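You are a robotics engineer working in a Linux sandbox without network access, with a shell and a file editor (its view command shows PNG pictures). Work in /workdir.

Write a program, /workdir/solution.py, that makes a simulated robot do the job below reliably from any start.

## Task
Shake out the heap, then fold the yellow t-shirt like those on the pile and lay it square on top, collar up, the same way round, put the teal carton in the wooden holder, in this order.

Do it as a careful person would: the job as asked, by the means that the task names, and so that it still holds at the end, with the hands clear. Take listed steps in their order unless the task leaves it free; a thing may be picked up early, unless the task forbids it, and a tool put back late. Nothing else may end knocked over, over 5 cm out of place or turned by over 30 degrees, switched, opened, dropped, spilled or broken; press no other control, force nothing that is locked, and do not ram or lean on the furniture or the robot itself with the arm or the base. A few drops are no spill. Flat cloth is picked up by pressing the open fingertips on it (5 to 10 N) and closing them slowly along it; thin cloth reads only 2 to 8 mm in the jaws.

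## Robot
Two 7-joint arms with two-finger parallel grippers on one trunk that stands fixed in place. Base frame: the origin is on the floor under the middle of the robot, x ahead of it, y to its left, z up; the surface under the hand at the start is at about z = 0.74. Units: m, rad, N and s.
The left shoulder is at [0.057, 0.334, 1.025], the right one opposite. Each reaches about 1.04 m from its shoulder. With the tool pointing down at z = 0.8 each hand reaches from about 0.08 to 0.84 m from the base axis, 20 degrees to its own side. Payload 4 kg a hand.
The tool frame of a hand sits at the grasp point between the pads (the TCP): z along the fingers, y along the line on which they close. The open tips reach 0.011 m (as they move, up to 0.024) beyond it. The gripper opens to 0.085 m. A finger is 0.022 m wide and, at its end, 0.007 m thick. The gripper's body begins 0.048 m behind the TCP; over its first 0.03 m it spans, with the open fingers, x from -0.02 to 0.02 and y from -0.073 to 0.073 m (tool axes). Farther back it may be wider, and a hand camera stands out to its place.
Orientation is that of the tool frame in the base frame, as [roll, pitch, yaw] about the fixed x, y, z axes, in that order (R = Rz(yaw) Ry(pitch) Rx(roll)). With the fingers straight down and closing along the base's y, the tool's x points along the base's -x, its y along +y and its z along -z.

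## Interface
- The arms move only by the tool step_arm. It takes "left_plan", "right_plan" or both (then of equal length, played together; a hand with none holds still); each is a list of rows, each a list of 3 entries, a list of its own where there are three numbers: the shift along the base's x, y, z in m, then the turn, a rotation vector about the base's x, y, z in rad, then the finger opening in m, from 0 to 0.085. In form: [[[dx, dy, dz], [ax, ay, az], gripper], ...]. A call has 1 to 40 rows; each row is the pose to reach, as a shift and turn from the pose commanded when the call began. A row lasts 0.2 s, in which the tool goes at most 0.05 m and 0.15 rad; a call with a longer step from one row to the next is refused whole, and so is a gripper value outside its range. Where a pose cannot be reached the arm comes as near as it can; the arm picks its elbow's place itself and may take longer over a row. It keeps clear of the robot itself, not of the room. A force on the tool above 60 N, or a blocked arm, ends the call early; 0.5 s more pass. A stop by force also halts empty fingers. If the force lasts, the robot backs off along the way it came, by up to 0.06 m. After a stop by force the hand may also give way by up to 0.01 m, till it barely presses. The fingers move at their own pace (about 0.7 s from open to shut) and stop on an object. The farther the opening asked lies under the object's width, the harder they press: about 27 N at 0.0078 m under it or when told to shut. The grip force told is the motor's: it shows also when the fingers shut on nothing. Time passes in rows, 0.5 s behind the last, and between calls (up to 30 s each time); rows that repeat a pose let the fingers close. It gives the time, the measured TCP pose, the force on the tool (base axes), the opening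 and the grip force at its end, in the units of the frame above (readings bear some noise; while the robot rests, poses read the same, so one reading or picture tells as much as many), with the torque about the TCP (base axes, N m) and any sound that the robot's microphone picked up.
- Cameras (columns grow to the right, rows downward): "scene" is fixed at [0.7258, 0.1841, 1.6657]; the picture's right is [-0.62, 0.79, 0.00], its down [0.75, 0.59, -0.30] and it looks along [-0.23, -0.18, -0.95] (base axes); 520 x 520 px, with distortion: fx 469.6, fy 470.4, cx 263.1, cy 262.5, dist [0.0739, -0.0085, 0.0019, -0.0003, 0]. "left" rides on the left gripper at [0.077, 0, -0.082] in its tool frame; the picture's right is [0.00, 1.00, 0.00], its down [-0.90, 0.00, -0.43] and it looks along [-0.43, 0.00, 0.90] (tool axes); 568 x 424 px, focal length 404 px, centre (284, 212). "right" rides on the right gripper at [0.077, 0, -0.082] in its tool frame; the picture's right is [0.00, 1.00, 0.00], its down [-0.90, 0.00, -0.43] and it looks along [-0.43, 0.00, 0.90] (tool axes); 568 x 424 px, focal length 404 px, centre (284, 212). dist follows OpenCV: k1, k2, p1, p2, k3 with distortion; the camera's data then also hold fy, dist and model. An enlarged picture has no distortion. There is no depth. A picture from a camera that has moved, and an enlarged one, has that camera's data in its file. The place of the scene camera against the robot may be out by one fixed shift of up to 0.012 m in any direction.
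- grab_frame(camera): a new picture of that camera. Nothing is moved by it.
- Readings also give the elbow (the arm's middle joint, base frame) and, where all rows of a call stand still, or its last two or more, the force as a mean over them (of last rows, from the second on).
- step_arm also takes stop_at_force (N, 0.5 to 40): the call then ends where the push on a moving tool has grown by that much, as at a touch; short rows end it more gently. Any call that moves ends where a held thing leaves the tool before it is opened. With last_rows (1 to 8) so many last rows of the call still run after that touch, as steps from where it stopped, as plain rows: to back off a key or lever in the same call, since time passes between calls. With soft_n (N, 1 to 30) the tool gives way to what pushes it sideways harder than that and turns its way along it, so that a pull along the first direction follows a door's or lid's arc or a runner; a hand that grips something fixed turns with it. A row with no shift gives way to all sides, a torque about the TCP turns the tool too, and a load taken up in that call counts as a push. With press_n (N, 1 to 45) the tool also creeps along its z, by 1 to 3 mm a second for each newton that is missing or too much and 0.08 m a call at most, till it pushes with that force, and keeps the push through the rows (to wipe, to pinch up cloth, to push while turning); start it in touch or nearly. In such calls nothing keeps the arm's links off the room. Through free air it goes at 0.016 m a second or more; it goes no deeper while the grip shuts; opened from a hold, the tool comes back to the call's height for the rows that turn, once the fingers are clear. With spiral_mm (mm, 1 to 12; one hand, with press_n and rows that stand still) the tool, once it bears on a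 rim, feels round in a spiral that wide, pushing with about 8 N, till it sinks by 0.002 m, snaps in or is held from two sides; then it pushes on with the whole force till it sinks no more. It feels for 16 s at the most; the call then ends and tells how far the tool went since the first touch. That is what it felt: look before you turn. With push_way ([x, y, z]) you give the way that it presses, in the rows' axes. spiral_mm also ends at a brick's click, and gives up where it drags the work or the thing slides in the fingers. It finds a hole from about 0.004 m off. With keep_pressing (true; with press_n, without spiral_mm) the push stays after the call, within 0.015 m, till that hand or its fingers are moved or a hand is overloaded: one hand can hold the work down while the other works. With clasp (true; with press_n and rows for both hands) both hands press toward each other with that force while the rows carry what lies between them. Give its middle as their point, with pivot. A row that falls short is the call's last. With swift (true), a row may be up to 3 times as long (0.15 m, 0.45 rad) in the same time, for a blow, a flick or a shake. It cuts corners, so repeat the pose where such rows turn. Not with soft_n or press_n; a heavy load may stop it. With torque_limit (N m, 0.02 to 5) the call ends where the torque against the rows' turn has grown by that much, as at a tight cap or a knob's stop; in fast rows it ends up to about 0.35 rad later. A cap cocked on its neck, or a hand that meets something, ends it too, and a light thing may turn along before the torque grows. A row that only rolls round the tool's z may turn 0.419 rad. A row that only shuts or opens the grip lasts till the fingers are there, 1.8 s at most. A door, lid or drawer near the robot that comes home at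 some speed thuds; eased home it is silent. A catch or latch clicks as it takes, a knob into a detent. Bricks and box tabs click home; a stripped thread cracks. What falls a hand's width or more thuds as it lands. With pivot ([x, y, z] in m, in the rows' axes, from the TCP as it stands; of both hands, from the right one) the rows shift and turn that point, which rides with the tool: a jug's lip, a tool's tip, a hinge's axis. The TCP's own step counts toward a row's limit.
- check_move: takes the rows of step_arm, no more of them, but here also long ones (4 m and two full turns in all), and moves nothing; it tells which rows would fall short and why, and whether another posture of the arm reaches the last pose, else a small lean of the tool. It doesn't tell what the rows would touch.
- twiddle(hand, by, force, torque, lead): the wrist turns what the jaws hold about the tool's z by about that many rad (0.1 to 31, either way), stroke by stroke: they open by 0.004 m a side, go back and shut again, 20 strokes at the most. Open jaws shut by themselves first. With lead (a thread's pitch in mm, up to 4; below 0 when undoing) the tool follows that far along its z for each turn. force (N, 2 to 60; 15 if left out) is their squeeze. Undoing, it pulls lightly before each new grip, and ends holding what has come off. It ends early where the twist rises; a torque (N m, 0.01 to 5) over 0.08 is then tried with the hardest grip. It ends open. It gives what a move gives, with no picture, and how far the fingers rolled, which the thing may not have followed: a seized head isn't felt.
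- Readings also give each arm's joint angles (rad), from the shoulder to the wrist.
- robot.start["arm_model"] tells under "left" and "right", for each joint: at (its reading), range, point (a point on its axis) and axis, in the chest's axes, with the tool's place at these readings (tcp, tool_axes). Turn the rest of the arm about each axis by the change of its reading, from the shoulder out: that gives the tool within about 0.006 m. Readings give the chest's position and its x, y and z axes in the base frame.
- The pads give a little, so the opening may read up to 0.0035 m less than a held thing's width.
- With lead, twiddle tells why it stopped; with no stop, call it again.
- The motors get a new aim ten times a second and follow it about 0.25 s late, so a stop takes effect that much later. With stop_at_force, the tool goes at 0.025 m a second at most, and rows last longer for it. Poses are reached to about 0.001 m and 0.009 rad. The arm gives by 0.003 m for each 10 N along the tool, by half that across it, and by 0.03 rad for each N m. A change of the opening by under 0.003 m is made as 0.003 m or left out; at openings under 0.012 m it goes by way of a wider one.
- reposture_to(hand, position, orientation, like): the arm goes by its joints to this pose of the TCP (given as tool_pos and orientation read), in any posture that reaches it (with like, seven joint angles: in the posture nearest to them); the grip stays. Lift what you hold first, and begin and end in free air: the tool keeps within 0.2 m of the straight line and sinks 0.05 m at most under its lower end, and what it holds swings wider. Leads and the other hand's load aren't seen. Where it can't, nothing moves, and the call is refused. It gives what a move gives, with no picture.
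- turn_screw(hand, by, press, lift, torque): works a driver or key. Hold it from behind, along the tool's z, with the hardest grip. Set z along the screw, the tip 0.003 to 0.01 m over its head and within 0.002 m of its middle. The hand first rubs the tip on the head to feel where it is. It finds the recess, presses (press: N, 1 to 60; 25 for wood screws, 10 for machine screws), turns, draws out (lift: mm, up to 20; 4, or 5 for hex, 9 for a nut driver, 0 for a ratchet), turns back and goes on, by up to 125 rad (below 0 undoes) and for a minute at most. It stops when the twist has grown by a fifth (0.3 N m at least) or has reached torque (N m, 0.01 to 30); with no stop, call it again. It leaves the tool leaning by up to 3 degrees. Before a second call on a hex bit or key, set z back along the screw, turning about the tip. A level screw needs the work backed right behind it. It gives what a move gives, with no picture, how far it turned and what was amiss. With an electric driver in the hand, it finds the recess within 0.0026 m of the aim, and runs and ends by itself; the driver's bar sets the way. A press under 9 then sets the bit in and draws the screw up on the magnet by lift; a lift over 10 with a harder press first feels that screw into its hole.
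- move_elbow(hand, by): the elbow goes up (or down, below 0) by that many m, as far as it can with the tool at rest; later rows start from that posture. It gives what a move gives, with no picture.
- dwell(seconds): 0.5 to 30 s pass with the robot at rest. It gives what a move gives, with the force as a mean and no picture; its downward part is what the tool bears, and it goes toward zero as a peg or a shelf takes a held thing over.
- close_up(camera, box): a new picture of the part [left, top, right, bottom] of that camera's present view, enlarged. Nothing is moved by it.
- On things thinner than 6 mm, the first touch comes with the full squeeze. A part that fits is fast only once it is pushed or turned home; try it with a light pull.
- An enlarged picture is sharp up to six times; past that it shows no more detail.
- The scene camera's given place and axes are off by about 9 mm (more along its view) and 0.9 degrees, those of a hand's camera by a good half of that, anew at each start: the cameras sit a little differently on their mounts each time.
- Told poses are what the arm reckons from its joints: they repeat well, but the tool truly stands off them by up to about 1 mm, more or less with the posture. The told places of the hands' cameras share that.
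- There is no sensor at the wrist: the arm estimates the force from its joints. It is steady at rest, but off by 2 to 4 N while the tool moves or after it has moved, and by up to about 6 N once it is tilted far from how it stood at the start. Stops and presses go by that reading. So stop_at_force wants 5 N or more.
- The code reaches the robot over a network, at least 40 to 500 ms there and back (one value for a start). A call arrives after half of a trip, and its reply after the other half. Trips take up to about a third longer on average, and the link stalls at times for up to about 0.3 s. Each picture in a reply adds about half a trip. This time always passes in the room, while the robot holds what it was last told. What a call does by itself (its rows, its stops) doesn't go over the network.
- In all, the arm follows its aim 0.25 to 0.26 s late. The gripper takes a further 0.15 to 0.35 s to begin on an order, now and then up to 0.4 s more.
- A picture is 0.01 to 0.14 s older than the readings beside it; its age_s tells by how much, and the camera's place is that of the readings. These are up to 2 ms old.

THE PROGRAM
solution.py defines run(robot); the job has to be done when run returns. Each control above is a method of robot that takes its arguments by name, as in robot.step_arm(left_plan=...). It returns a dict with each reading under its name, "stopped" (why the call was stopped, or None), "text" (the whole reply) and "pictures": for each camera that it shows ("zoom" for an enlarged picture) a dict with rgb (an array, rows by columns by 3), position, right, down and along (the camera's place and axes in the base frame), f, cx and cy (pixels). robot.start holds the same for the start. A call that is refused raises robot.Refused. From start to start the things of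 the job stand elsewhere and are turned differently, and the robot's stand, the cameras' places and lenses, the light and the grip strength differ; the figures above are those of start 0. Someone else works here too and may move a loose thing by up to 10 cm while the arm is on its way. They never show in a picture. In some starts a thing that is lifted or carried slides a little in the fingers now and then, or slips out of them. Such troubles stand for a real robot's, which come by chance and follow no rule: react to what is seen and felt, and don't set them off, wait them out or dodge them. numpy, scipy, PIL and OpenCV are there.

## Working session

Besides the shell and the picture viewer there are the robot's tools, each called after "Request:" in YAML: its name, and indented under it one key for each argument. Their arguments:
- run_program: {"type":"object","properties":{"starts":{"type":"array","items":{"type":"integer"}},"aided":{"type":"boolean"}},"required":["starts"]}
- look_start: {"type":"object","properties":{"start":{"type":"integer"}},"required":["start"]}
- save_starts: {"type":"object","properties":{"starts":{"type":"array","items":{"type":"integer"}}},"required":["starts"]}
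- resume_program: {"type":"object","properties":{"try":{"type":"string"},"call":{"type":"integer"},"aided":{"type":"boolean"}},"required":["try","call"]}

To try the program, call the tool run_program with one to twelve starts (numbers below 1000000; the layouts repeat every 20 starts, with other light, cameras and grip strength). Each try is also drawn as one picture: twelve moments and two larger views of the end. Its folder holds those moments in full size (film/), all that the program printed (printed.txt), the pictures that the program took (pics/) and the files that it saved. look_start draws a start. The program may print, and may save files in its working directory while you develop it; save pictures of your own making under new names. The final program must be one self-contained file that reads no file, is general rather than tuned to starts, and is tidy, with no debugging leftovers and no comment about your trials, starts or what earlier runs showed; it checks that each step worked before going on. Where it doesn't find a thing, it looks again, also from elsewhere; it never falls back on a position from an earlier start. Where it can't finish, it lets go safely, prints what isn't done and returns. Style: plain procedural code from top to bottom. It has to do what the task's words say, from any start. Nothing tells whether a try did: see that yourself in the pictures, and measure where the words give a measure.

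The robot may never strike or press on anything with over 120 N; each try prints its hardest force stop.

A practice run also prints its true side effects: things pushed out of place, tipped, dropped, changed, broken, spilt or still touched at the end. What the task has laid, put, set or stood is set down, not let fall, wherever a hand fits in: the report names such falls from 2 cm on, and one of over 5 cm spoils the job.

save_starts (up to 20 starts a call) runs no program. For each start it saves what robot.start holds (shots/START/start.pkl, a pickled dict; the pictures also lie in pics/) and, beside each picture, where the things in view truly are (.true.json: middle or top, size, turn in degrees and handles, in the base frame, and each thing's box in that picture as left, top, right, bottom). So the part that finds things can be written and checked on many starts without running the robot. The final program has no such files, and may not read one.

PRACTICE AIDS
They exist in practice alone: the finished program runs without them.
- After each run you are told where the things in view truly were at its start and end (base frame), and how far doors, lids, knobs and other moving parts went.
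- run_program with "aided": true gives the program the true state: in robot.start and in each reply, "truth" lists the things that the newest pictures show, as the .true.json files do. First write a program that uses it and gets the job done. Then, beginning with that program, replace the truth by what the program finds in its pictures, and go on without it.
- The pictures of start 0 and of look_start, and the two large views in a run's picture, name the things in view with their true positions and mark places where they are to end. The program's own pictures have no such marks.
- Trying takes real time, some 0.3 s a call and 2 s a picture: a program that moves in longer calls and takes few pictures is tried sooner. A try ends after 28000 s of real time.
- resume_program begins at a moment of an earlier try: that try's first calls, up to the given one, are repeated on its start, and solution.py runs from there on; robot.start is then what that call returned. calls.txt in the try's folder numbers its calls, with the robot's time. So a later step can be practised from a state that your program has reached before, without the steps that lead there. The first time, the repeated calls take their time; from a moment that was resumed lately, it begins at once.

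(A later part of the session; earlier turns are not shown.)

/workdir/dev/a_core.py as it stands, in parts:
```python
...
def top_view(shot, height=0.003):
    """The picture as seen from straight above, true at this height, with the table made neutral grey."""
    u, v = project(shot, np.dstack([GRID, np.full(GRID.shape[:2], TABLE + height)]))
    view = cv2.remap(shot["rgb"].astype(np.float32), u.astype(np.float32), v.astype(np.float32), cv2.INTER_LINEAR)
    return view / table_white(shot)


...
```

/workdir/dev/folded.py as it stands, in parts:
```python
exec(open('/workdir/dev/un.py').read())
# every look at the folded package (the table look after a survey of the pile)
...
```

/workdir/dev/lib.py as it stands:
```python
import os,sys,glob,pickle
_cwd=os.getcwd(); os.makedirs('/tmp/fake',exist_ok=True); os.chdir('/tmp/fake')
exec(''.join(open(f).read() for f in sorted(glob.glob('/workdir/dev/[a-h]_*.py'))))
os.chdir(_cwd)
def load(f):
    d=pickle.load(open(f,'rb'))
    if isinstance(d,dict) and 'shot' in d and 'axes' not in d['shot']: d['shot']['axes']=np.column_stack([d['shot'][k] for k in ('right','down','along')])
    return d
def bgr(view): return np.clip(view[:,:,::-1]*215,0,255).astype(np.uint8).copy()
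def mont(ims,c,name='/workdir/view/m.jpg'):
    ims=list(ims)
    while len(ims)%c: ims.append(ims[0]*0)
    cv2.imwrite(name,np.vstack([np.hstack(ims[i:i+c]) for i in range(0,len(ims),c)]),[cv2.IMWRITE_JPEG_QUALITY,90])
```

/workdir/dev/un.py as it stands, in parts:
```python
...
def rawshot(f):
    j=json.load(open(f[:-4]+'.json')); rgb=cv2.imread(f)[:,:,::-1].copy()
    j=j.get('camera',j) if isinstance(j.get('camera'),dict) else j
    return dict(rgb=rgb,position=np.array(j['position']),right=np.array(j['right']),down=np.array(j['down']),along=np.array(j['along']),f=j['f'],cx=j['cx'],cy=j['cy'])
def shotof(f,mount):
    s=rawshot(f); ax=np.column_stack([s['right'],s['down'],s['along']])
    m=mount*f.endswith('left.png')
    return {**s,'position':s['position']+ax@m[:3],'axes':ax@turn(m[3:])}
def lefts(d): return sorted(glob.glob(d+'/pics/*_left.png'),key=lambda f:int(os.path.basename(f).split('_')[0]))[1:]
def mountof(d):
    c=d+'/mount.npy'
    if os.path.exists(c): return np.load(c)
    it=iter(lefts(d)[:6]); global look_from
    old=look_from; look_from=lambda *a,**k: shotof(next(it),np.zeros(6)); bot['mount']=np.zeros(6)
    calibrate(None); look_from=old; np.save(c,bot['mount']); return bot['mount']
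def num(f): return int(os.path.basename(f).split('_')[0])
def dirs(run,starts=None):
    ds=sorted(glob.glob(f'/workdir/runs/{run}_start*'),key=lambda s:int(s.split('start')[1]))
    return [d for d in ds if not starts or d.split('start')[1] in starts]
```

Request:
run_program:
  starts: [200,201,202,204,207,208,211,214,215,216,218,219]

```text
start 200: the program ran to its end; ended at 399 s after 166 calls; force stops 0; side effects: none; picture: runs/052_start200/film.png
truly, at the start (base frame, m): yellow t-shirt middle [0.678, 0.071, 0.775], its own corners (two of the hem, then the upper outer ends) [[0.722, 0.063, 0.741], [0.672, 0.044, 0.742], [0.562, 0.061, 0.741], [0.718, 0.128, 0.741]], the middle of its top edge [0.649, 0.071, 0.796], 18% lying open; teal carton middle [0.574, 0.292, 0.763], turned -92.0 degrees; wooden holder top [0.719, 0.277, 0.753], turned -96.0 degrees; pile board middle [0.661, 0.406, 0.753], turned -96.0 degrees; folded yellow t-shirt middle [0.66, 0.446, 0.78], turned -94.0 degrees; folded yellow t-shirt middle [0.67, 0.445, 0.759], turned -97.0 degrees
truly, at the end (base frame, m): yellow t-shirt middle [0.644, 0.446, 0.806], its own corners (two of the hem, then the upper outer ends) [[0.722, 0.462, 0.801], [0.697, 0.414, 0.802], [0.669, 0.456, 0.796], [0.663, 0.411, 0.806]], the middle of its top edge [0.76, 0.454, 0.792], 26% lying open; teal carton middle [0.721, 0.278, 0.767], turned -98.0 degrees; wooden holder top [0.719, 0.277, 0.753], turned -96.0 degrees; folded yellow t-shirt middle [0.659, 0.446, 0.78], turned -94.0 degrees; pile board middle [0.661, 0.406, 0.753], turned -96.0 degrees; folded yellow t-shirt middle [0.67, 0.445, 0.759], turned -97.0 degrees

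start 201: the program ran to its end; ended at 322 s after 136 calls; force stops 0; side effects: none; picture: runs/052_start201/film.png
truly, at the start (base frame, m): yellow t-shirt middle [0.652, 0.07, 0.775], its own corners (two of the hem, then the upper outer ends) [[0.608, 0.077, 0.741], [0.658, 0.097, 0.742], [0.767, 0.08, 0.741], [0.612, 0.012, 0.741]], the middle of its top edge [0.681, 0.069, 0.796], 18% lying open; teal carton middle [0.565, 0.307, 0.763], turned -107.0 degrees; wooden holder top [0.7, 0.256, 0.753], turned -111.0 degrees; folded yellow t-shirt middle [0.688, 0.434, 0.78], turned -110.0 degrees; pile board middle [0.678, 0.395, 0.753], turned -111.0 degrees; folded yellow t-shirt middle [0.697, 0.437, 0.759], turned -112.0 degrees
truly, at the end (base frame, m): yellow t-shirt middle [0.67, 0.439, 0.806], its own corners (two of the hem, then the upper outer ends) [[0.744, 0.44, 0.801], [0.694, 0.394, 0.803], [0.699, 0.435, 0.795], [0.687, 0.405, 0.812]], the middle of its top edge [0.791, 0.403, 0.792], 28% lying open; teal carton middle [0.7, 0.255, 0.767], turned -111.0 degrees; wooden holder top [0.7, 0.256, 0.753], turned -111.0 degrees; folded yellow t-shirt middle [0.687, 0.434, 0.78], turned -110.0 degrees; pile board middle [0.678, 0.395, 0.753], turned -111.0 degrees; folded yellow t-shirt middle [0.697, 0.437, 0.759], turned -112.0 degrees

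start 202: the program ran to its end; ended at 1985 s after 719 calls; force stops 1, the hardest at 60 N; side effects: none; picture: runs/052_start202/film.png
truly, at the start (base frame, m): yellow t-shirt middle [0.652, 0.07, 0.775], its own corners (two of the hem, then the upper outer ends) [[0.608, 0.077, 0.741], [0.658, 0.097, 0.742], [0.767, 0.08, 0.741], [0.612, 0.012, 0.741]], the middle of its top edge [0.681, 0.069, 0.796], 18% lying open; teal carton middle [0.541, 0.266, 0.763], turned -91.0 degrees; wooden holder top [0.685, 0.253, 0.753], turned -95.0 degrees; folded yellow t-shirt middle [0.624, 0.421, 0.78], turned -94.0 degrees; pile board middle [0.626, 0.381, 0.753], turned -95.0 degrees; folded yellow t-shirt middle [0.634, 0.421, 0.759], turned -96.0 degrees
truly, at the end (base frame, m): yellow t-shirt middle [0.614, 0.416, 0.805], its own corners (two of the hem, then the upper outer ends) [[0.685, 0.46, 0.802], [0.66, 0.358, 0.802], [0.626, 0.435, 0.795], [0.629, 0.406, 0.801]], the middle of its top edge [0.731, 0.404, 0.794], 27% lying open; teal carton middle [0.682, 0.256, 0.767], turned -95.0 degrees; wooden holder top [0.685, 0.253, 0.753], turned -95.0 degrees; folded yellow t-shirt middle [0.624, 0.422, 0.78], turned -94.0 degrees; folded yellow t-shirt middle [0.634, 0.421, 0.759], turned -96.0 degrees; pile board middle [0.626, 0.381, 0.753], turned -95.0 degrees
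Starting over, as the cloth slipped.
Starting over, as the cloth slipped.
Starting over, as the cloth slipped.
Starting over, as the cloth slipped.
Starting over, as the shirt got out of shape.

start 204: the program ran to its end; ended at 889 s after 342 calls; force stops 0; side effects: none; picture: runs/052_start204/film.png
truly, at the start (base frame, m): yellow t-shirt middle [0.656, 0.073, 0.772], its own corners (two of the hem, then the upper outer ends) [[0.66, -0.006, 0.741], [0.651, 0.066, 0.741], [0.754, 0.122, 0.741], [0.579, 0.018, 0.741]], the middle of its top edge [0.678, 0.157, 0.745], 20% lying open; teal carton middle [0.562, 0.289, 0.763], turned -93.0 degrees; wooden holder top [0.706, 0.271, 0.753], turned -97.0 degrees; pile board middle [0.651, 0.401, 0.753], turned -97.0 degrees; folded yellow t-shirt middle [0.651, 0.442, 0.78], turned -96.0 degrees; folded yellow t-shirt middle [0.661, 0.439, 0.759], turned -98.0 degrees
truly, at the end (base frame, m): yellow t-shirt middle [0.634, 0.444, 0.807], its own corners (two of the hem, then the upper outer ends) [[0.705, 0.477, 0.798], [0.701, 0.414, 0.8], [0.646, 0.445, 0.796], [0.649, 0.412, 0.816]], the middle of its top edge [0.746, 0.427, 0.792], 25% lying open; teal carton middle [0.706, 0.272, 0.767], turned -100.0 degrees; wooden holder top [0.706, 0.271, 0.753], turned -97.0 degrees; folded yellow t-shirt middle [0.651, 0.442, 0.78], turned -96.0 degrees; pile board middle [0.651, 0.401, 0.753], turned -97.0 degrees; folded yellow t-shirt middle [0.661, 0.439, 0.759], turned -98.0 degrees
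Starting over, as the cloth slipped.

start 207: the program ran to its end; ended at 906 s after 369 calls; force stops 0; side effects: none; picture: runs/052_start207/film.png
truly, at the start (base frame, m): yellow t-shirt middle [0.674, 0.067, 0.772], its own corners (two of the hem, then the upper outer ends) [[0.67, 0.146, 0.741], [0.679, 0.074, 0.741], [0.576, 0.018, 0.741], [0.751, 0.122, 0.741]], the middle of its top edge [0.652, -0.017, 0.745], 20% lying open; teal carton middle [0.542, 0.255, 0.763], turned -87.0 degrees; wooden holder top [0.687, 0.251, 0.753], turned -91.0 degrees; folded yellow t-shirt middle [0.616, 0.415, 0.78], turned -90.0 degrees; pile board middle [0.62, 0.375, 0.753], turned -91.0 degrees; folded yellow t-shirt middle [0.626, 0.418, 0.759], turned -93.0 degrees
truly, at the end (base frame, m): yellow t-shirt middle [0.594, 0.409, 0.805], its own corners (two of the hem, then the upper outer ends) [[0.654, 0.42, 0.806], [0.644, 0.391, 0.804], [0.645, 0.356, 0.811], [0.571, 0.455, 0.81]], the middle of its top edge [0.718, 0.41, 0.792], 31% lying open; teal carton middle [0.688, 0.251, 0.767], turned -90.0 degrees; wooden holder top [0.687, 0.251, 0.753], turned -91.0 degrees; folded yellow t-shirt middle [0.614, 0.415, 0.78], turned -90.0 degrees; folded yellow t-shirt middle [0.626, 0.418, 0.759], turned -93.0 degrees; pile board middle [0.62, 0.375, 0.753], turned -91.0 degrees
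Starting over, as the shirt does not lie square on the pile.

start 208: the program ran to its end; ended at 392 s after 162 calls; force stops 0; side effects: none; picture: runs/052_start208/film.png
truly, at the start (base frame, m): yellow t-shirt middle [0.674, 0.067, 0.772], its own corners (two of the hem, then the upper outer ends) [[0.67, 0.146, 0.741], [0.679, 0.074, 0.741], [0.576, 0.018, 0.741], [0.751, 0.122, 0.741]], the middle of its top edge [0.652, -0.017, 0.745], 20% lying open; teal carton middle [0.57, 0.261, 0.763], turned -82.0 degrees; wooden holder top [0.715, 0.271, 0.753], turned -86.0 degrees; folded yellow t-shirt middle [0.628, 0.428, 0.78], turned -85.0 degrees
truly, at the end (base frame, m): yellow t-shirt middle [0.612, 0.422, 0.805], its own corners (two of the hem, then the upper outer ends) [[0.684, 0.456, 0.799], [0.678, 0.384, 0.805], [0.645, 0.428, 0.796], [0.642, 0.391, 0.809]], the middle of its top edge [0.725, 0.442, 0.792], 26% lying open; teal carton middle [0.715, 0.273, 0.767], turned -86.0 degrees; wooden holder top [0.715, 0.271, 0.753], turned -86.0 degrees; folded yellow t-shirt middle [0.627, 0.428, 0.78], turned -85.0 degrees; folded yellow t-shirt middle [0.64, 0.436, 0.759], turned -87.0 degrees; pile board middle [0.636, 0.388, 0.753], turned -86.0 degrees

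start 211: the program ran to its end; ended at 1450 s after 574 calls; force stops 0; side effects: none; picture: runs/052_start211/film.png
truly, at the start (base frame, m): yellow t-shirt middle [0.678, 0.071, 0.775], its own corners (two of the hem, then the upper outer ends) [[0.722, 0.063, 0.741], [0.672, 0.044, 0.742], [0.562, 0.061, 0.741], [0.718, 0.128, 0.741]], the middle of its top edge [0.649, 0.071, 0.796], 18% lying open; teal carton middle [0.54, 0.266, 0.763], turned -89.0 degrees; wooden holder top [0.685, 0.258, 0.753], turned -93.0 degrees; folded yellow t-shirt middle [0.619, 0.424, 0.78], turned -92.0 degrees; pile board middle [0.622, 0.384, 0.753], turned -93.0 degrees; folded yellow t-shirt middle [0.629, 0.426, 0.759], turned -95.0 degrees
truly, at the end (base frame, m): yellow t-shirt middle [0.61, 0.424, 0.805], its own corners (two of the hem, then the upper outer ends) [[0.679, 0.449, 0.799], [0.666, 0.39, 0.799], [0.618, 0.402, 0.81], [0.639, 0.39, 0.82]], the middle of its top edge [0.726, 0.414, 0.792], 27% lying open; teal carton middle [0.686, 0.26, 0.767], turned -97.0 degrees; wooden holder top [0.685, 0.258, 0.753], turned -93.0 degrees; folded yellow t-shirt middle [0.617, 0.424, 0.78], turned -92.0 degrees; pile board middle [0.622, 0.384, 0.753], turned -93.0 degrees
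Starting over, as the fold is not neat.
Starting over, as the shirt got out of shape.
Starting over, as the shirt got out of shape.
Starting over, as the fold is not neat.

start 214: the program ran to its end; ended at 1845 s after 724 calls; force stops 0; side effects: none; picture: runs/052_start214/film.png
truly, at the start (base frame, m): yellow t-shirt middle [0.656, 0.073, 0.772], its own corners (two of the hem, then the upper outer ends) [[0.66, -0.006, 0.741], [0.651, 0.066, 0.741], [0.754, 0.123, 0.741], [0.579, 0.019, 0.741]], the middle of its top edge [0.678, 0.157, 0.745], 20% lying open; teal carton middle [0.572, 0.281, 0.763], turned -98.0 degrees; wooden holder top [0.714, 0.25, 0.753], turned -102.0 degrees
truly, at the end (base frame, m): yellow t-shirt middle [0.66, 0.451, 0.804], its own corners (two of the hem, then the upper outer ends) [[0.719, 0.466, 0.803], [0.706, 0.416, 0.8], [0.695, 0.461, 0.795], [0.702, 0.442, 0.801]], the middle of its top edge [0.782, 0.429, 0.792], 28% lying open; teal carton middle [0.711, 0.27, 0.767], turned -103.0 degrees; wooden holder top [0.71, 0.269, 0.753], turned -104.0 degrees; folded yellow t-shirt middle [0.674, 0.443, 0.78], turned -102.0 degrees; pile board middle [0.671, 0.404, 0.753], turned -104.0 degrees; folded yellow t-shirt middle [0.685, 0.443, 0.759], turned -105.0 degrees
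Starting over, as a crease runs through the print.
Starting over, as the cloth slipped.
Starting over, as the fold is not neat.
Starting over, as the fold is not neat.

start 215: the program ran to its end; ended at 1331 s after 528 calls; force stops 0; side effects: none; picture: runs/052_start215/film.png
truly, at the start (base frame, m): yellow t-shirt middle [0.678, 0.071, 0.775], its own corners (two of the hem, then the upper outer ends) [[0.722, 0.063, 0.741], [0.672, 0.044, 0.742], [0.562, 0.061, 0.741], [0.718, 0.128, 0.741]], the middle of its top edge [0.649, 0.071, 0.796], 18% lying open; teal carton middle [0.574, 0.262, 0.763], turned -81.0 degrees; wooden holder top [0.719, 0.274, 0.753], turned -85.0 degrees; folded yellow t-shirt middle [0.63, 0.43, 0.78], turned -84.0 degrees; pile board middle [0.639, 0.39, 0.753], turned -85.0 degrees; folded yellow t-shirt middle [0.642, 0.438, 0.759], turned -86.0 degrees
truly, at the end (base frame, m): yellow t-shirt middle [0.621, 0.422, 0.805], its own corners (two of the hem, then the upper outer ends) [[0.687, 0.468, 0.805], [0.684, 0.424, 0.799], [0.682, 0.461, 0.797], [0.644, 0.378, 0.809]], the middle of its top edge [0.731, 0.452, 0.792], 25% lying open; teal carton middle [0.72, 0.277, 0.767], turned -86.0 degrees; wooden holder top [0.719, 0.274, 0.753], turned -85.0 degrees; folded yellow t-shirt middle [0.63, 0.43, 0.78], turned -84.0 degrees; folded yellow t-shirt middle [0.642, 0.438, 0.759], turned -86.0 degrees; pile board middle [0.638, 0.39, 0.753], turned -85.0 degrees
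Starting over, as the shirt got out of shape.
Starting over, as the shirt does not lie square on the pile.
Starting over, as the shirt got out of shape.
Starting over, as the shirt got out of shape.

start 216: the program ran to its end; ended at 560 s after 206 calls; force stops 0; side effects: none; picture: runs/052_start216/film.png
truly, at the start (base frame, m): yellow t-shirt middle [0.652, 0.07, 0.775], its own corners (two of the hem, then the upper outer ends) [[0.608, 0.077, 0.741], [0.658, 0.097, 0.742], [0.767, 0.08, 0.741], [0.612, 0.012, 0.741]], the middle of its top edge [0.681, 0.069, 0.796], 18% lying open; teal carton middle [0.567, 0.266, 0.763], turned -78.0 degrees; wooden holder top [0.711, 0.287, 0.753], turned -82.0 degrees; folded yellow t-shirt middle [0.613, 0.437, 0.78], turned -80.0 degrees; pile board middle [0.624, 0.397, 0.753], turned -82.0 degrees; folded yellow t-shirt middle [0.624, 0.448, 0.759], turned -83.0 degrees
truly, at the end (base frame, m): yellow t-shirt middle [0.6, 0.43, 0.805], its own corners (two of the hem, then the upper outer ends) [[0.653, 0.482, 0.803], [0.657, 0.409, 0.802], [0.6, 0.434, 0.796], [0.646, 0.396, 0.809]], the middle of its top edge [0.715, 0.452, 0.794], 27% lying open; teal carton middle [0.713, 0.288, 0.767], turned -82.0 degrees; wooden holder top [0.711, 0.287, 0.753], turned -82.0 degrees; folded yellow t-shirt middle [0.613, 0.436, 0.78], turned -81.0 degrees; folded yellow t-shirt middle [0.624, 0.448, 0.759], turned -83.0 degrees; pile board middle [0.624, 0.397, 0.753], turned -82.0 degrees

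start 218: the program ran to its end; ended at 739 s after 329 calls; force stops 0; side effects: none; picture: runs/052_start218/film.png
truly, at the start (base frame, m): yellow t-shirt middle [0.652, 0.07, 0.775], its own corners (two of the hem, then the upper outer ends) [[0.608, 0.077, 0.741], [0.658, 0.097, 0.742], [0.768, 0.079, 0.741], [0.612, 0.012, 0.741]], the middle of its top edge [0.681, 0.069, 0.796], 18% lying open; teal carton middle [0.561, 0.277, 0.763], turned -89.0 degrees; wooden holder top [0.706, 0.27, 0.753], turned -93.0 degrees; folded yellow t-shirt middle [0.638, 0.436, 0.78], turned -91.0 degrees; pile board middle [0.641, 0.395, 0.753], turned -93.0 degrees; folded yellow t-shirt middle [0.648, 0.437, 0.759], turned -94.0 degrees
truly, at the end (base frame, m): yellow t-shirt middle [0.625, 0.432, 0.804], its own corners (two of the hem, then the upper outer ends) [[0.692, 0.471, 0.8], [0.691, 0.413, 0.8], [0.651, 0.423, 0.796], [0.651, 0.415, 0.805]], the middle of its top edge [0.742, 0.436, 0.792], 27% lying open; teal carton middle [0.705, 0.271, 0.767], turned -93.0 degrees; wooden holder top [0.706, 0.27, 0.753], turned -93.0 degrees; folded yellow t-shirt middle [0.638, 0.436, 0.78], turned -91.0 degrees; folded yellow t-shirt middle [0.648, 0.437, 0.759], turned -94.0 degrees; pile board middle [0.641, 0.395, 0.753], turned -93.0 degrees
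Starting over, as the fold is not neat.

start 219: the program ran to its end; ended at 1308 s after 498 calls; force stops 0; side effects: none; picture: runs/052_start219/film.png
truly, at the start (base frame, m): yellow t-shirt middle [0.678, 0.071, 0.775], its own corners (two of the hem, then the upper outer ends) [[0.722, 0.063, 0.741], [0.672, 0.044, 0.742], [0.562, 0.061, 0.741], [0.718, 0.128, 0.741]], the middle of its top edge [0.649, 0.071, 0.796], 18% lying open; teal carton middle [0.574, 0.305, 0.763], turned -101.0 degrees; wooden holder top [0.714, 0.268, 0.753], turned -105.0 degrees; pile board middle [0.678, 0.404, 0.753], turned -105.0 degrees; folded yellow t-shirt middle [0.684, 0.444, 0.78], turned -104.0 degrees; folded yellow t-shirt middle [0.694, 0.444, 0.759], turned -106.0 degrees
truly, at the end (base frame, m): yellow t-shirt middle [0.671, 0.453, 0.805], its own corners (two of the hem, then the upper outer ends) [[0.738, 0.482, 0.799], [0.703, 0.428, 0.796], [0.711, 0.465, 0.798], [0.703, 0.43, 0.804]], the middle of its top edge [0.793, 0.426, 0.793], 28% lying open; teal carton middle [0.714, 0.269, 0.767], turned -105.0 degrees; wooden holder top [0.714, 0.268, 0.753], turned -105.0 degrees; folded yellow t-shirt middle [0.683, 0.444, 0.78], turned -104.0 degrees; pile board middle [0.678, 0.404, 0.753], turned -105.0 degrees; folded yellow t-shirt middle [0.693, 0.444, 0.759], turned -106.0 degrees
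Starting over, as the fold is not neat.
Starting over, as a crease runs through the print.
```

```bash
cd /workdir; python3 dev/judge.py 052 200:0.659,0.446,-94 201:0.687,0.434,-110 202:0.624,0.422,-94 204:0.651,0.442,-96 207:0.614,0.415,-90 208:0.627,0.428,-85 211:0.617,0.424,-92 214:0.674,0.443,-102 215:0.63,0.43,-84 216:0.613,0.436,-81 218:0.638,0.436,-91 219:0.683,0.444,-104; grep -v "s step_arm$\|s grab_frame$\|s reposture_to$" runs/052_start202/calls.txt | head; grep -v "s step_arm$\|s grab_frame$\|s reposture_to$" runs/052_start214/calls.txt | head
```

```text
101 296.6 s dwell
204 590.4 s dwell
214 617.1 s dwell
283 846.5 s dwell
295 883.2 s dwell
324 954.2 s dwell
333 973.3 s dwell
347 1010.9 s dwell
380 1107.7 s dwell
384 1124.3 s dwell
74 214.0 s dwell
87 250.0 s dwell
116 318.4 s dwell
149 392.7 s dwell
187 470.0 s dwell
240 642.6 s dwell
269 709.2 s dwell
278 727.5 s dwell
287 748.9 s dwell
391 1020.4 s dwell
```

View /workdir/view/m.jpg

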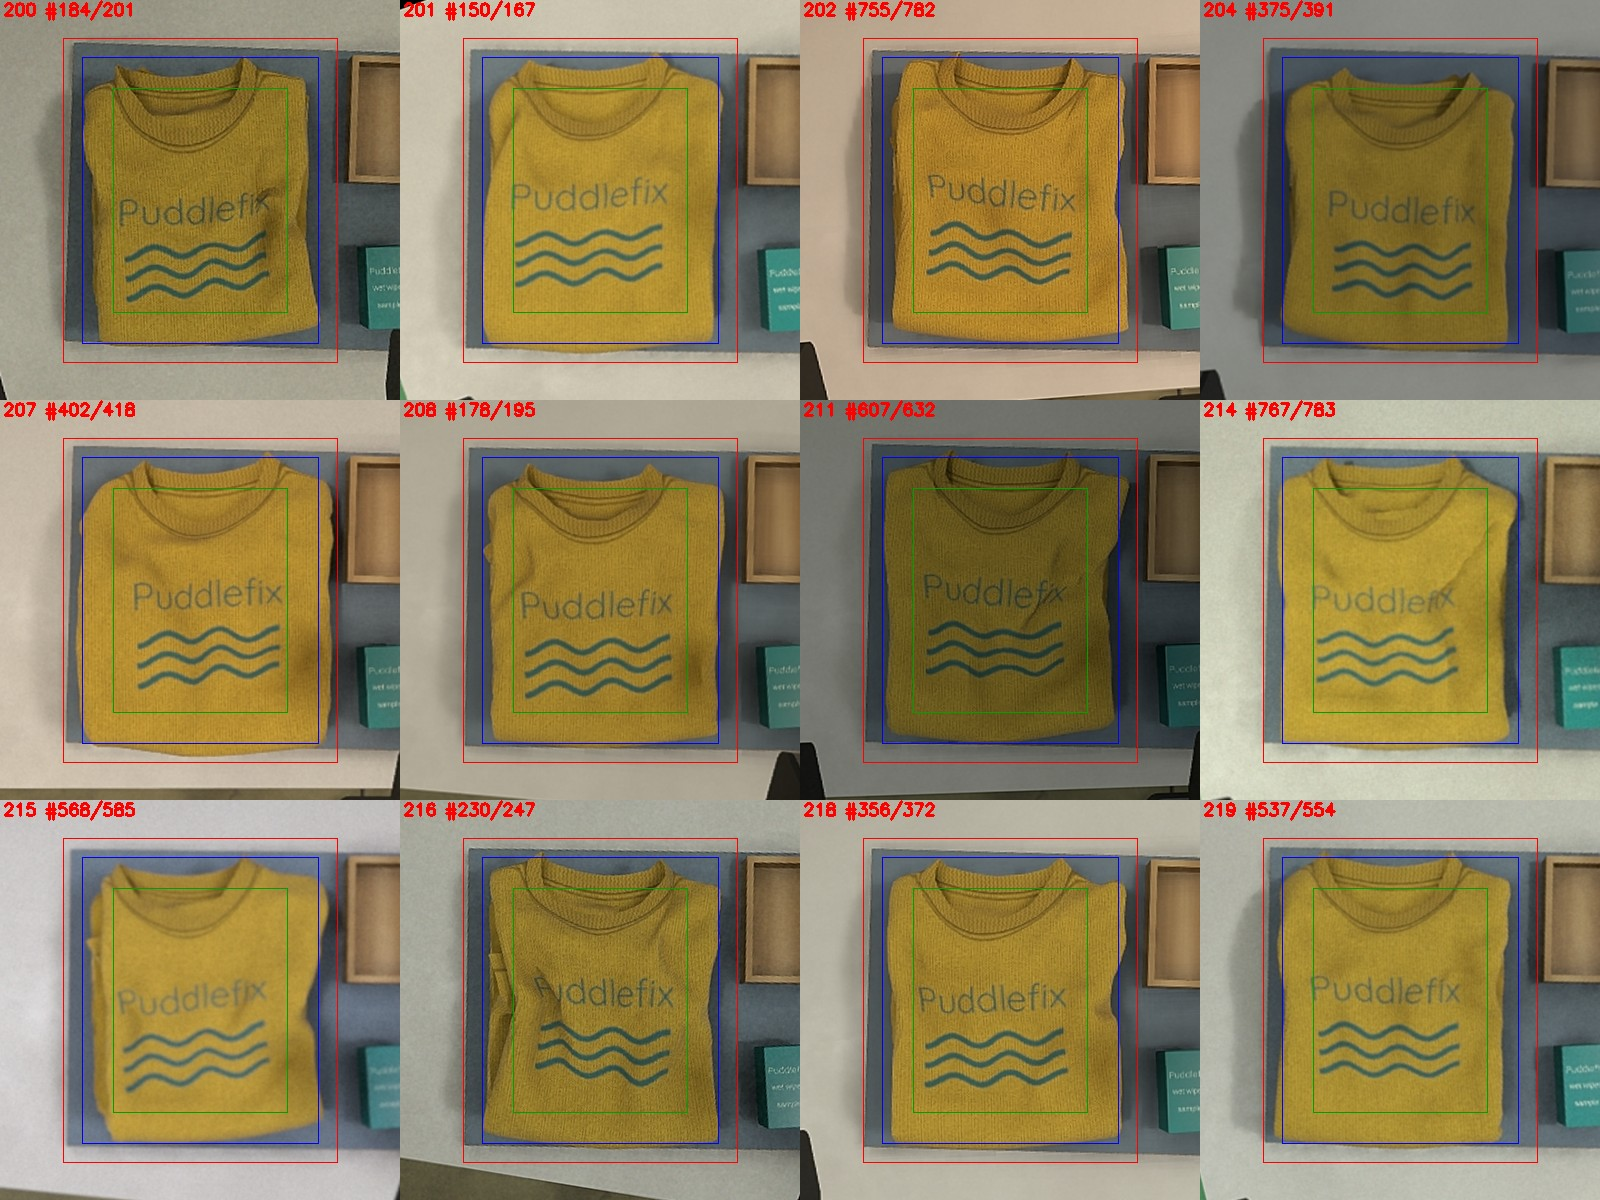

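```bash
cd /workdir; for r in 045 046 052; do for d in runs/${r}_start*; do echo -n "${d: -3}:$(grep -c dwell $d/calls.txt)d/$(grep -c reposture $d/calls.txt)r "; done; echo; done; awk '{printf "%s:%.1f%s ",$1,$2-p,($4=="step_arm"?"":substr($4,1,1)); p=$2}' runs/052_start214/calls.txt | cut -c1-2200; cat > dev/useq.py <<'EOF'
exec(open('/workdir/dev/un.py').read())
# every look at the table of one try, small
d=dirs(sys.argv[1],[sys.argv[2]])[0]; m=mountof(d); ims=[]
for f in lefts(d)[6:]:
    s=shotof(f,m)
    if abs(s['position'][2]-1.355)>0.02: continue
    im=cv2.resize(bgr(top_view(s))[25:350,70:570],(200,130),interpolation=cv2.INTER_AREA)
    cv2.putText(im,str(num(f)),(2,12),0,0.45,(0,0,255),1); ims.append(im)
mont(ims,8,sys.argv[3] if len(sys.argv)>3 else '/workdir/view/m.jpg')
EOF
python3 dev/useq.py 052 214; python3 dev/useq.py 052 202 /workdir/view/j.jpg
```

```text
100:2d/18r 101:3d/9r 102:5d/9r 103:5d/11r 104:0d/15r 107:9d/21r 111:1d/9r 113:5d/15r 114:11d/21r 115:4d/15r 116:9d/16r 119:3d/10r 
105:0d/8r 106:2d/12r 108:3d/12r 109:3d/8r 110:0d/8r 112:1d/9r 117:2d/11r 118:12d/19r 121:8d/20r 123:3d/9r 127:6d/20r 133:1d/10r 
200:2d/9r 201:0d/5r 202:24d/35r 204:7d/18r 207:5d/17r 208:2d/9r 211:10d/22r 214:15d/31r 215:16d/17r 216:2d/11r 218:11d/11r 219:10d/28r 
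1:8.2r 2:7.9r 3:2.5 4:0.1g 5:1.8 6:0.1g 7:1.8 8:0.2g 9:1.7 10:0.1g 11:2.7 12:0.2g 13:1.5 14:0.1g 15:3.3 16:0.1g 17:1.5 18:0.1g 19:2.7 20:0.1g 21:3.3 22:3.2 23:5.8 24:4.9 25:4.0 26:4.6 27:1.3 28:1.2 29:2.4 30:0.1g 31:4.6 32:3.2 33:1.6 34:4.6 35:3.0 36:0.8 37:3.9 38:6.5 39:1.9 40:1.4 41:6.7r 42:5.3r 43:2.4 44:0.1g 45:4.3 46:3.3 47:5.8 48:4.4 49:2.9 50:0.9 51:4.0 52:5.8 53:2.2 54:1.4 55:5.9r 56:5.4r 57:2.4 58:0.1g 59:4.1 60:3.3 61:1.6 62:6.2 63:3.8 64:0.9 65:3.9 66:5.7 67:1.8 68:1.5 69:6.3r 70:6.4r 71:2.4 72:0.1g 73:2.6 74:1.1d 75:3.2 76:2.0 77:6.7 78:3.3 79:1.0 80:4.0 81:5.9 82:1.2 83:1.5 84:2.9 85:0.1g 86:3.1 87:1.1d 88:3.2 89:2.2 90:3.9 91:1.9 92:0.9 93:3.9 94:5.9 95:1.2 96:1.4 97:3.4 98:0.2g 99:2.6 100:3.2 101:5.8 102:4.1 103:1.3 104:1.4 105:2.1 106:0.1g 107:2.4 108:3.4 109:2.2 110:1.8 111:1.2 112:2.0 113:2.4 114:0.1g 115:3.1 116:1.1d 117:3.2 118:5.8 119:1.5 120:2.3 121:2.0 122:2.9 123:0.1g 124:2.4 125:3.2 126:1.6 127:3.8 128:1.2 129:1.3 130:2.0 131:0.2g 132:2.4 133:3.2 134:1.6 135:1.6 136:1.4 137:1.3 138:2.3 139:0.1g 140:3.0 141:3.2 142:5.8 143:1.5 144:2.3 145:2.1 146:3.9 147:0.1g 148:3.9 149:1.1d 150:3.2 151:5.8 152:3.1 153:2.2 154:1.4 155:5.0r 156:3.2 157:0.2g 158:3.0 159:3.2 160:1.6 161:3.0 162:1.4 163:1.2 164:3.0 165:0.1g 166:2.9 167:3.2 168:2.6 169:0.1g 170:1.9 171:0.1g 172:3.8 173:1.4 174:1.2 175:3.0 176:0.1g 177:1.5 178:0.1g 179:2.8 180:0.1g 181:1.8 182:0.9 183:2.6 184:2.4 185:0.1g 186:3.0 187:1.1d 188:3.2 189:2.3 190:4.4 191:4.0 192:4.6 193:1.2 194:1.2 195:2.4 196:0.1g 197:4.1 198:3.2 199:5.8 200:4.3 201:5.6 202:0.8 203:3.9 204:5.7 205:1.4 206:1.4 207:5.7r 208:6.2r 209:2.4 210:0.1g 211:4.3 212:4.0 213:5.8 214:3.4 215:2.1 216:0.8 217:3.9 218:5.9 219:1.7 220:1.2 221:6.0r 222:5.8r 223:2.4 224:0.1g 225:3.3 226:3.2 227:1.8 228:5.4 229:3.2 230:1.6 231:3.9 232:5.7 233:1.5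 234:1.9 235:6.4r 236:6.3r 237:2.4 238:0.2g 239:3.0 240:1.4d 241:3.2 242:2.0 243:5.4 244:2.8 245:0.8 246:3.9 247:5.8 248:1.6 249:1.5 250:2.9 251:0.1g 252:3.2 253:3.4 254:2.0 255:4.5 256:1.3 257:1.2 258:2.1 259:0.2g 260:2.3 261:3.2 262:2.5 263:1.8 264:1.4 265:1.2 266:2.1 267:0.1g 268:3.0 269:1.1d 270:3.2 271:2.9 272:1.2 273:2.3 274:1.2 275:3.1 276:0.1g 277:3.2 278:1.1d 279:3.3 280:5.8 281:3.0 
```

View /workdir/view/m.jpg

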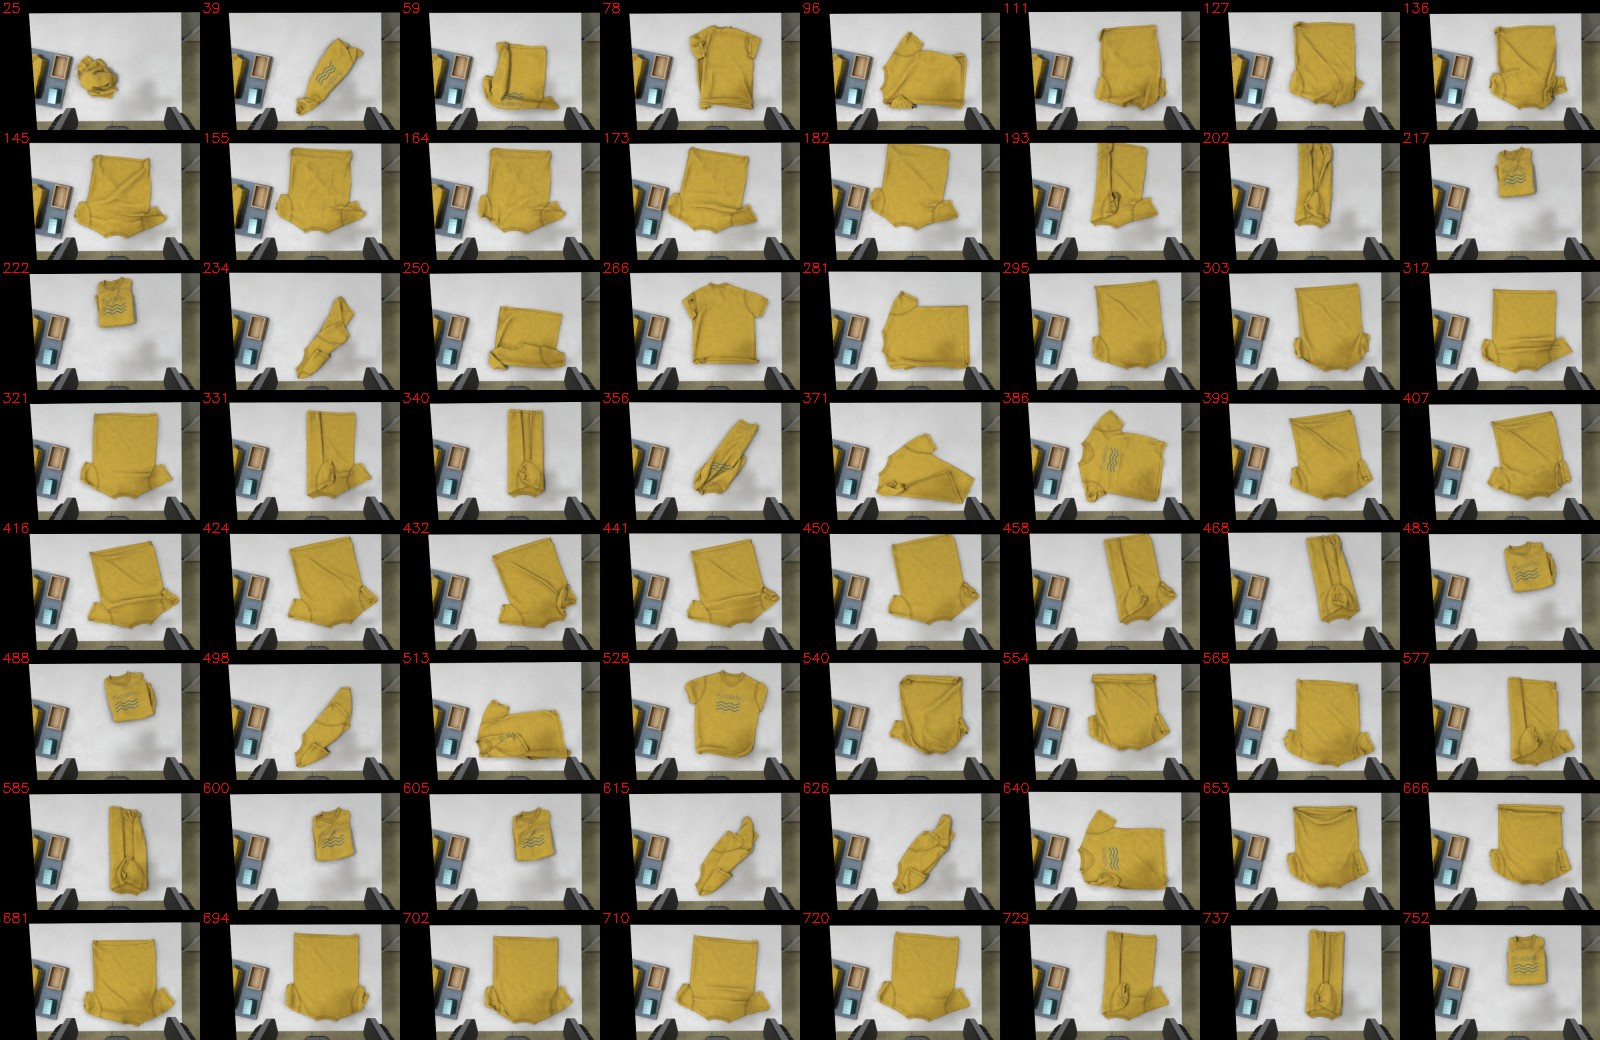

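View /workdir/view/j.jpg

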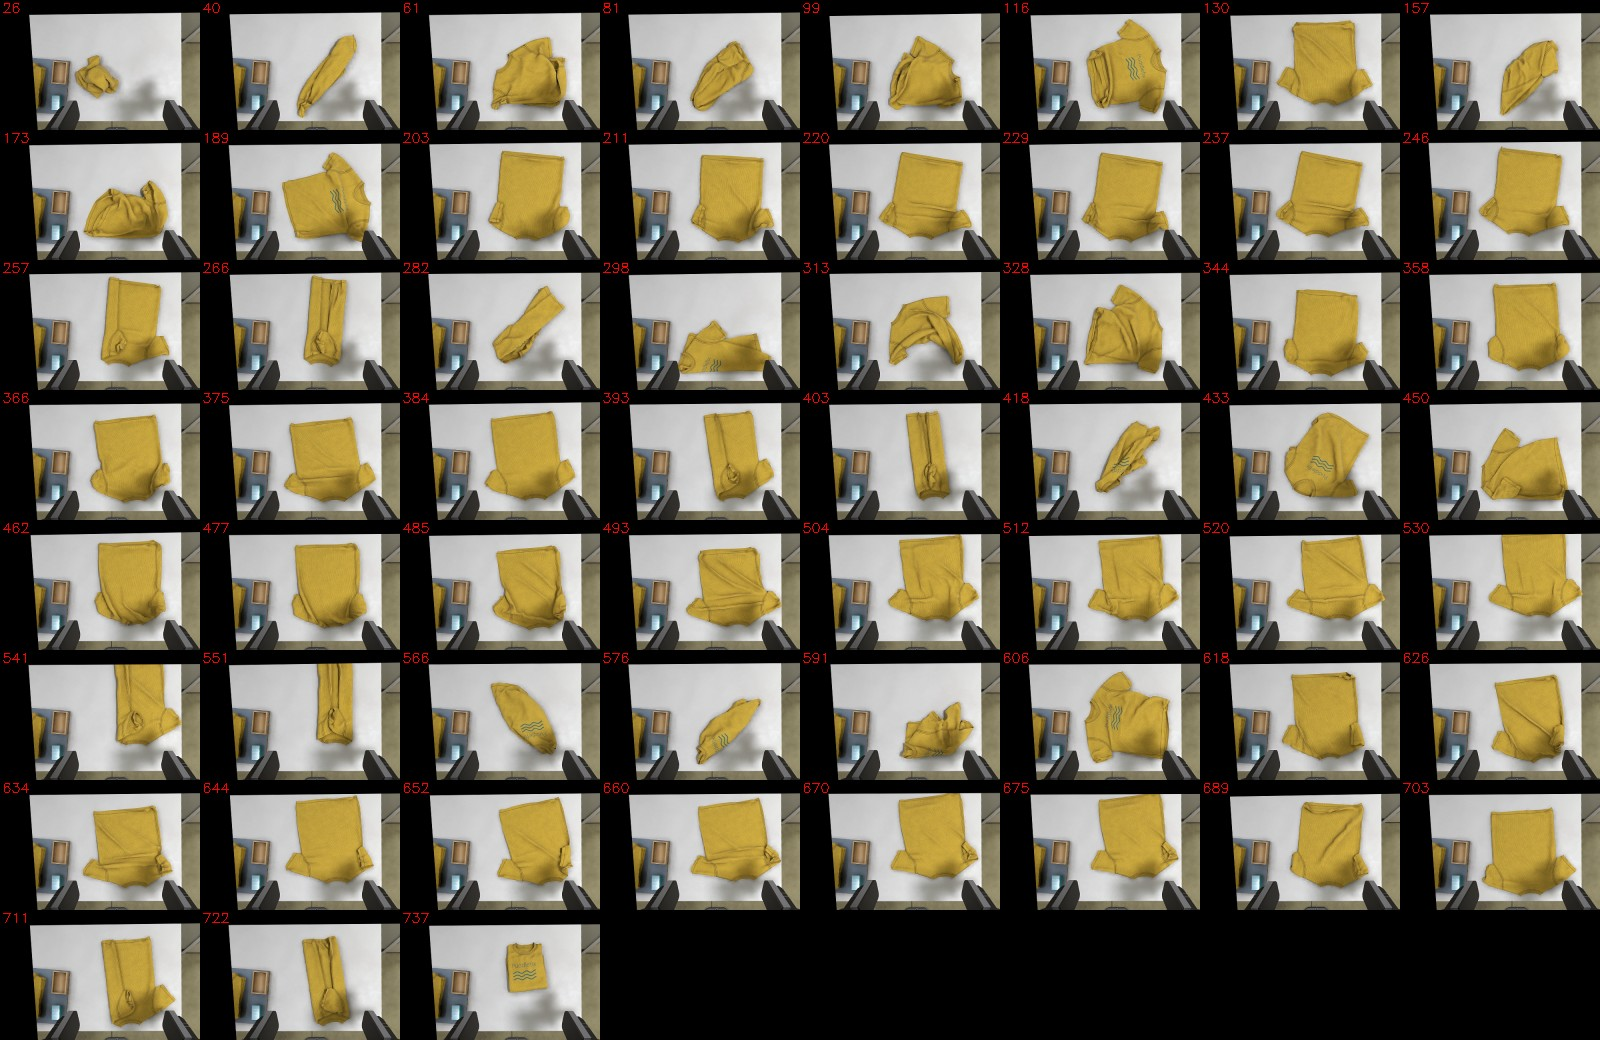

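```bash
cd /workdir && cmp solution.py dev/old/sol_052.py && echo same && wc -l solution.py && ls && ls -d */ | head -80
```

```text
same
1310 solution.py
01_pile.pkl
01_pile.png
__pycache__
cal.pkl
dev
pics
runs
shots
solution.py
start0
view
__pycache__/
dev/
pics/
runs/
shots/
start0/
view/
```

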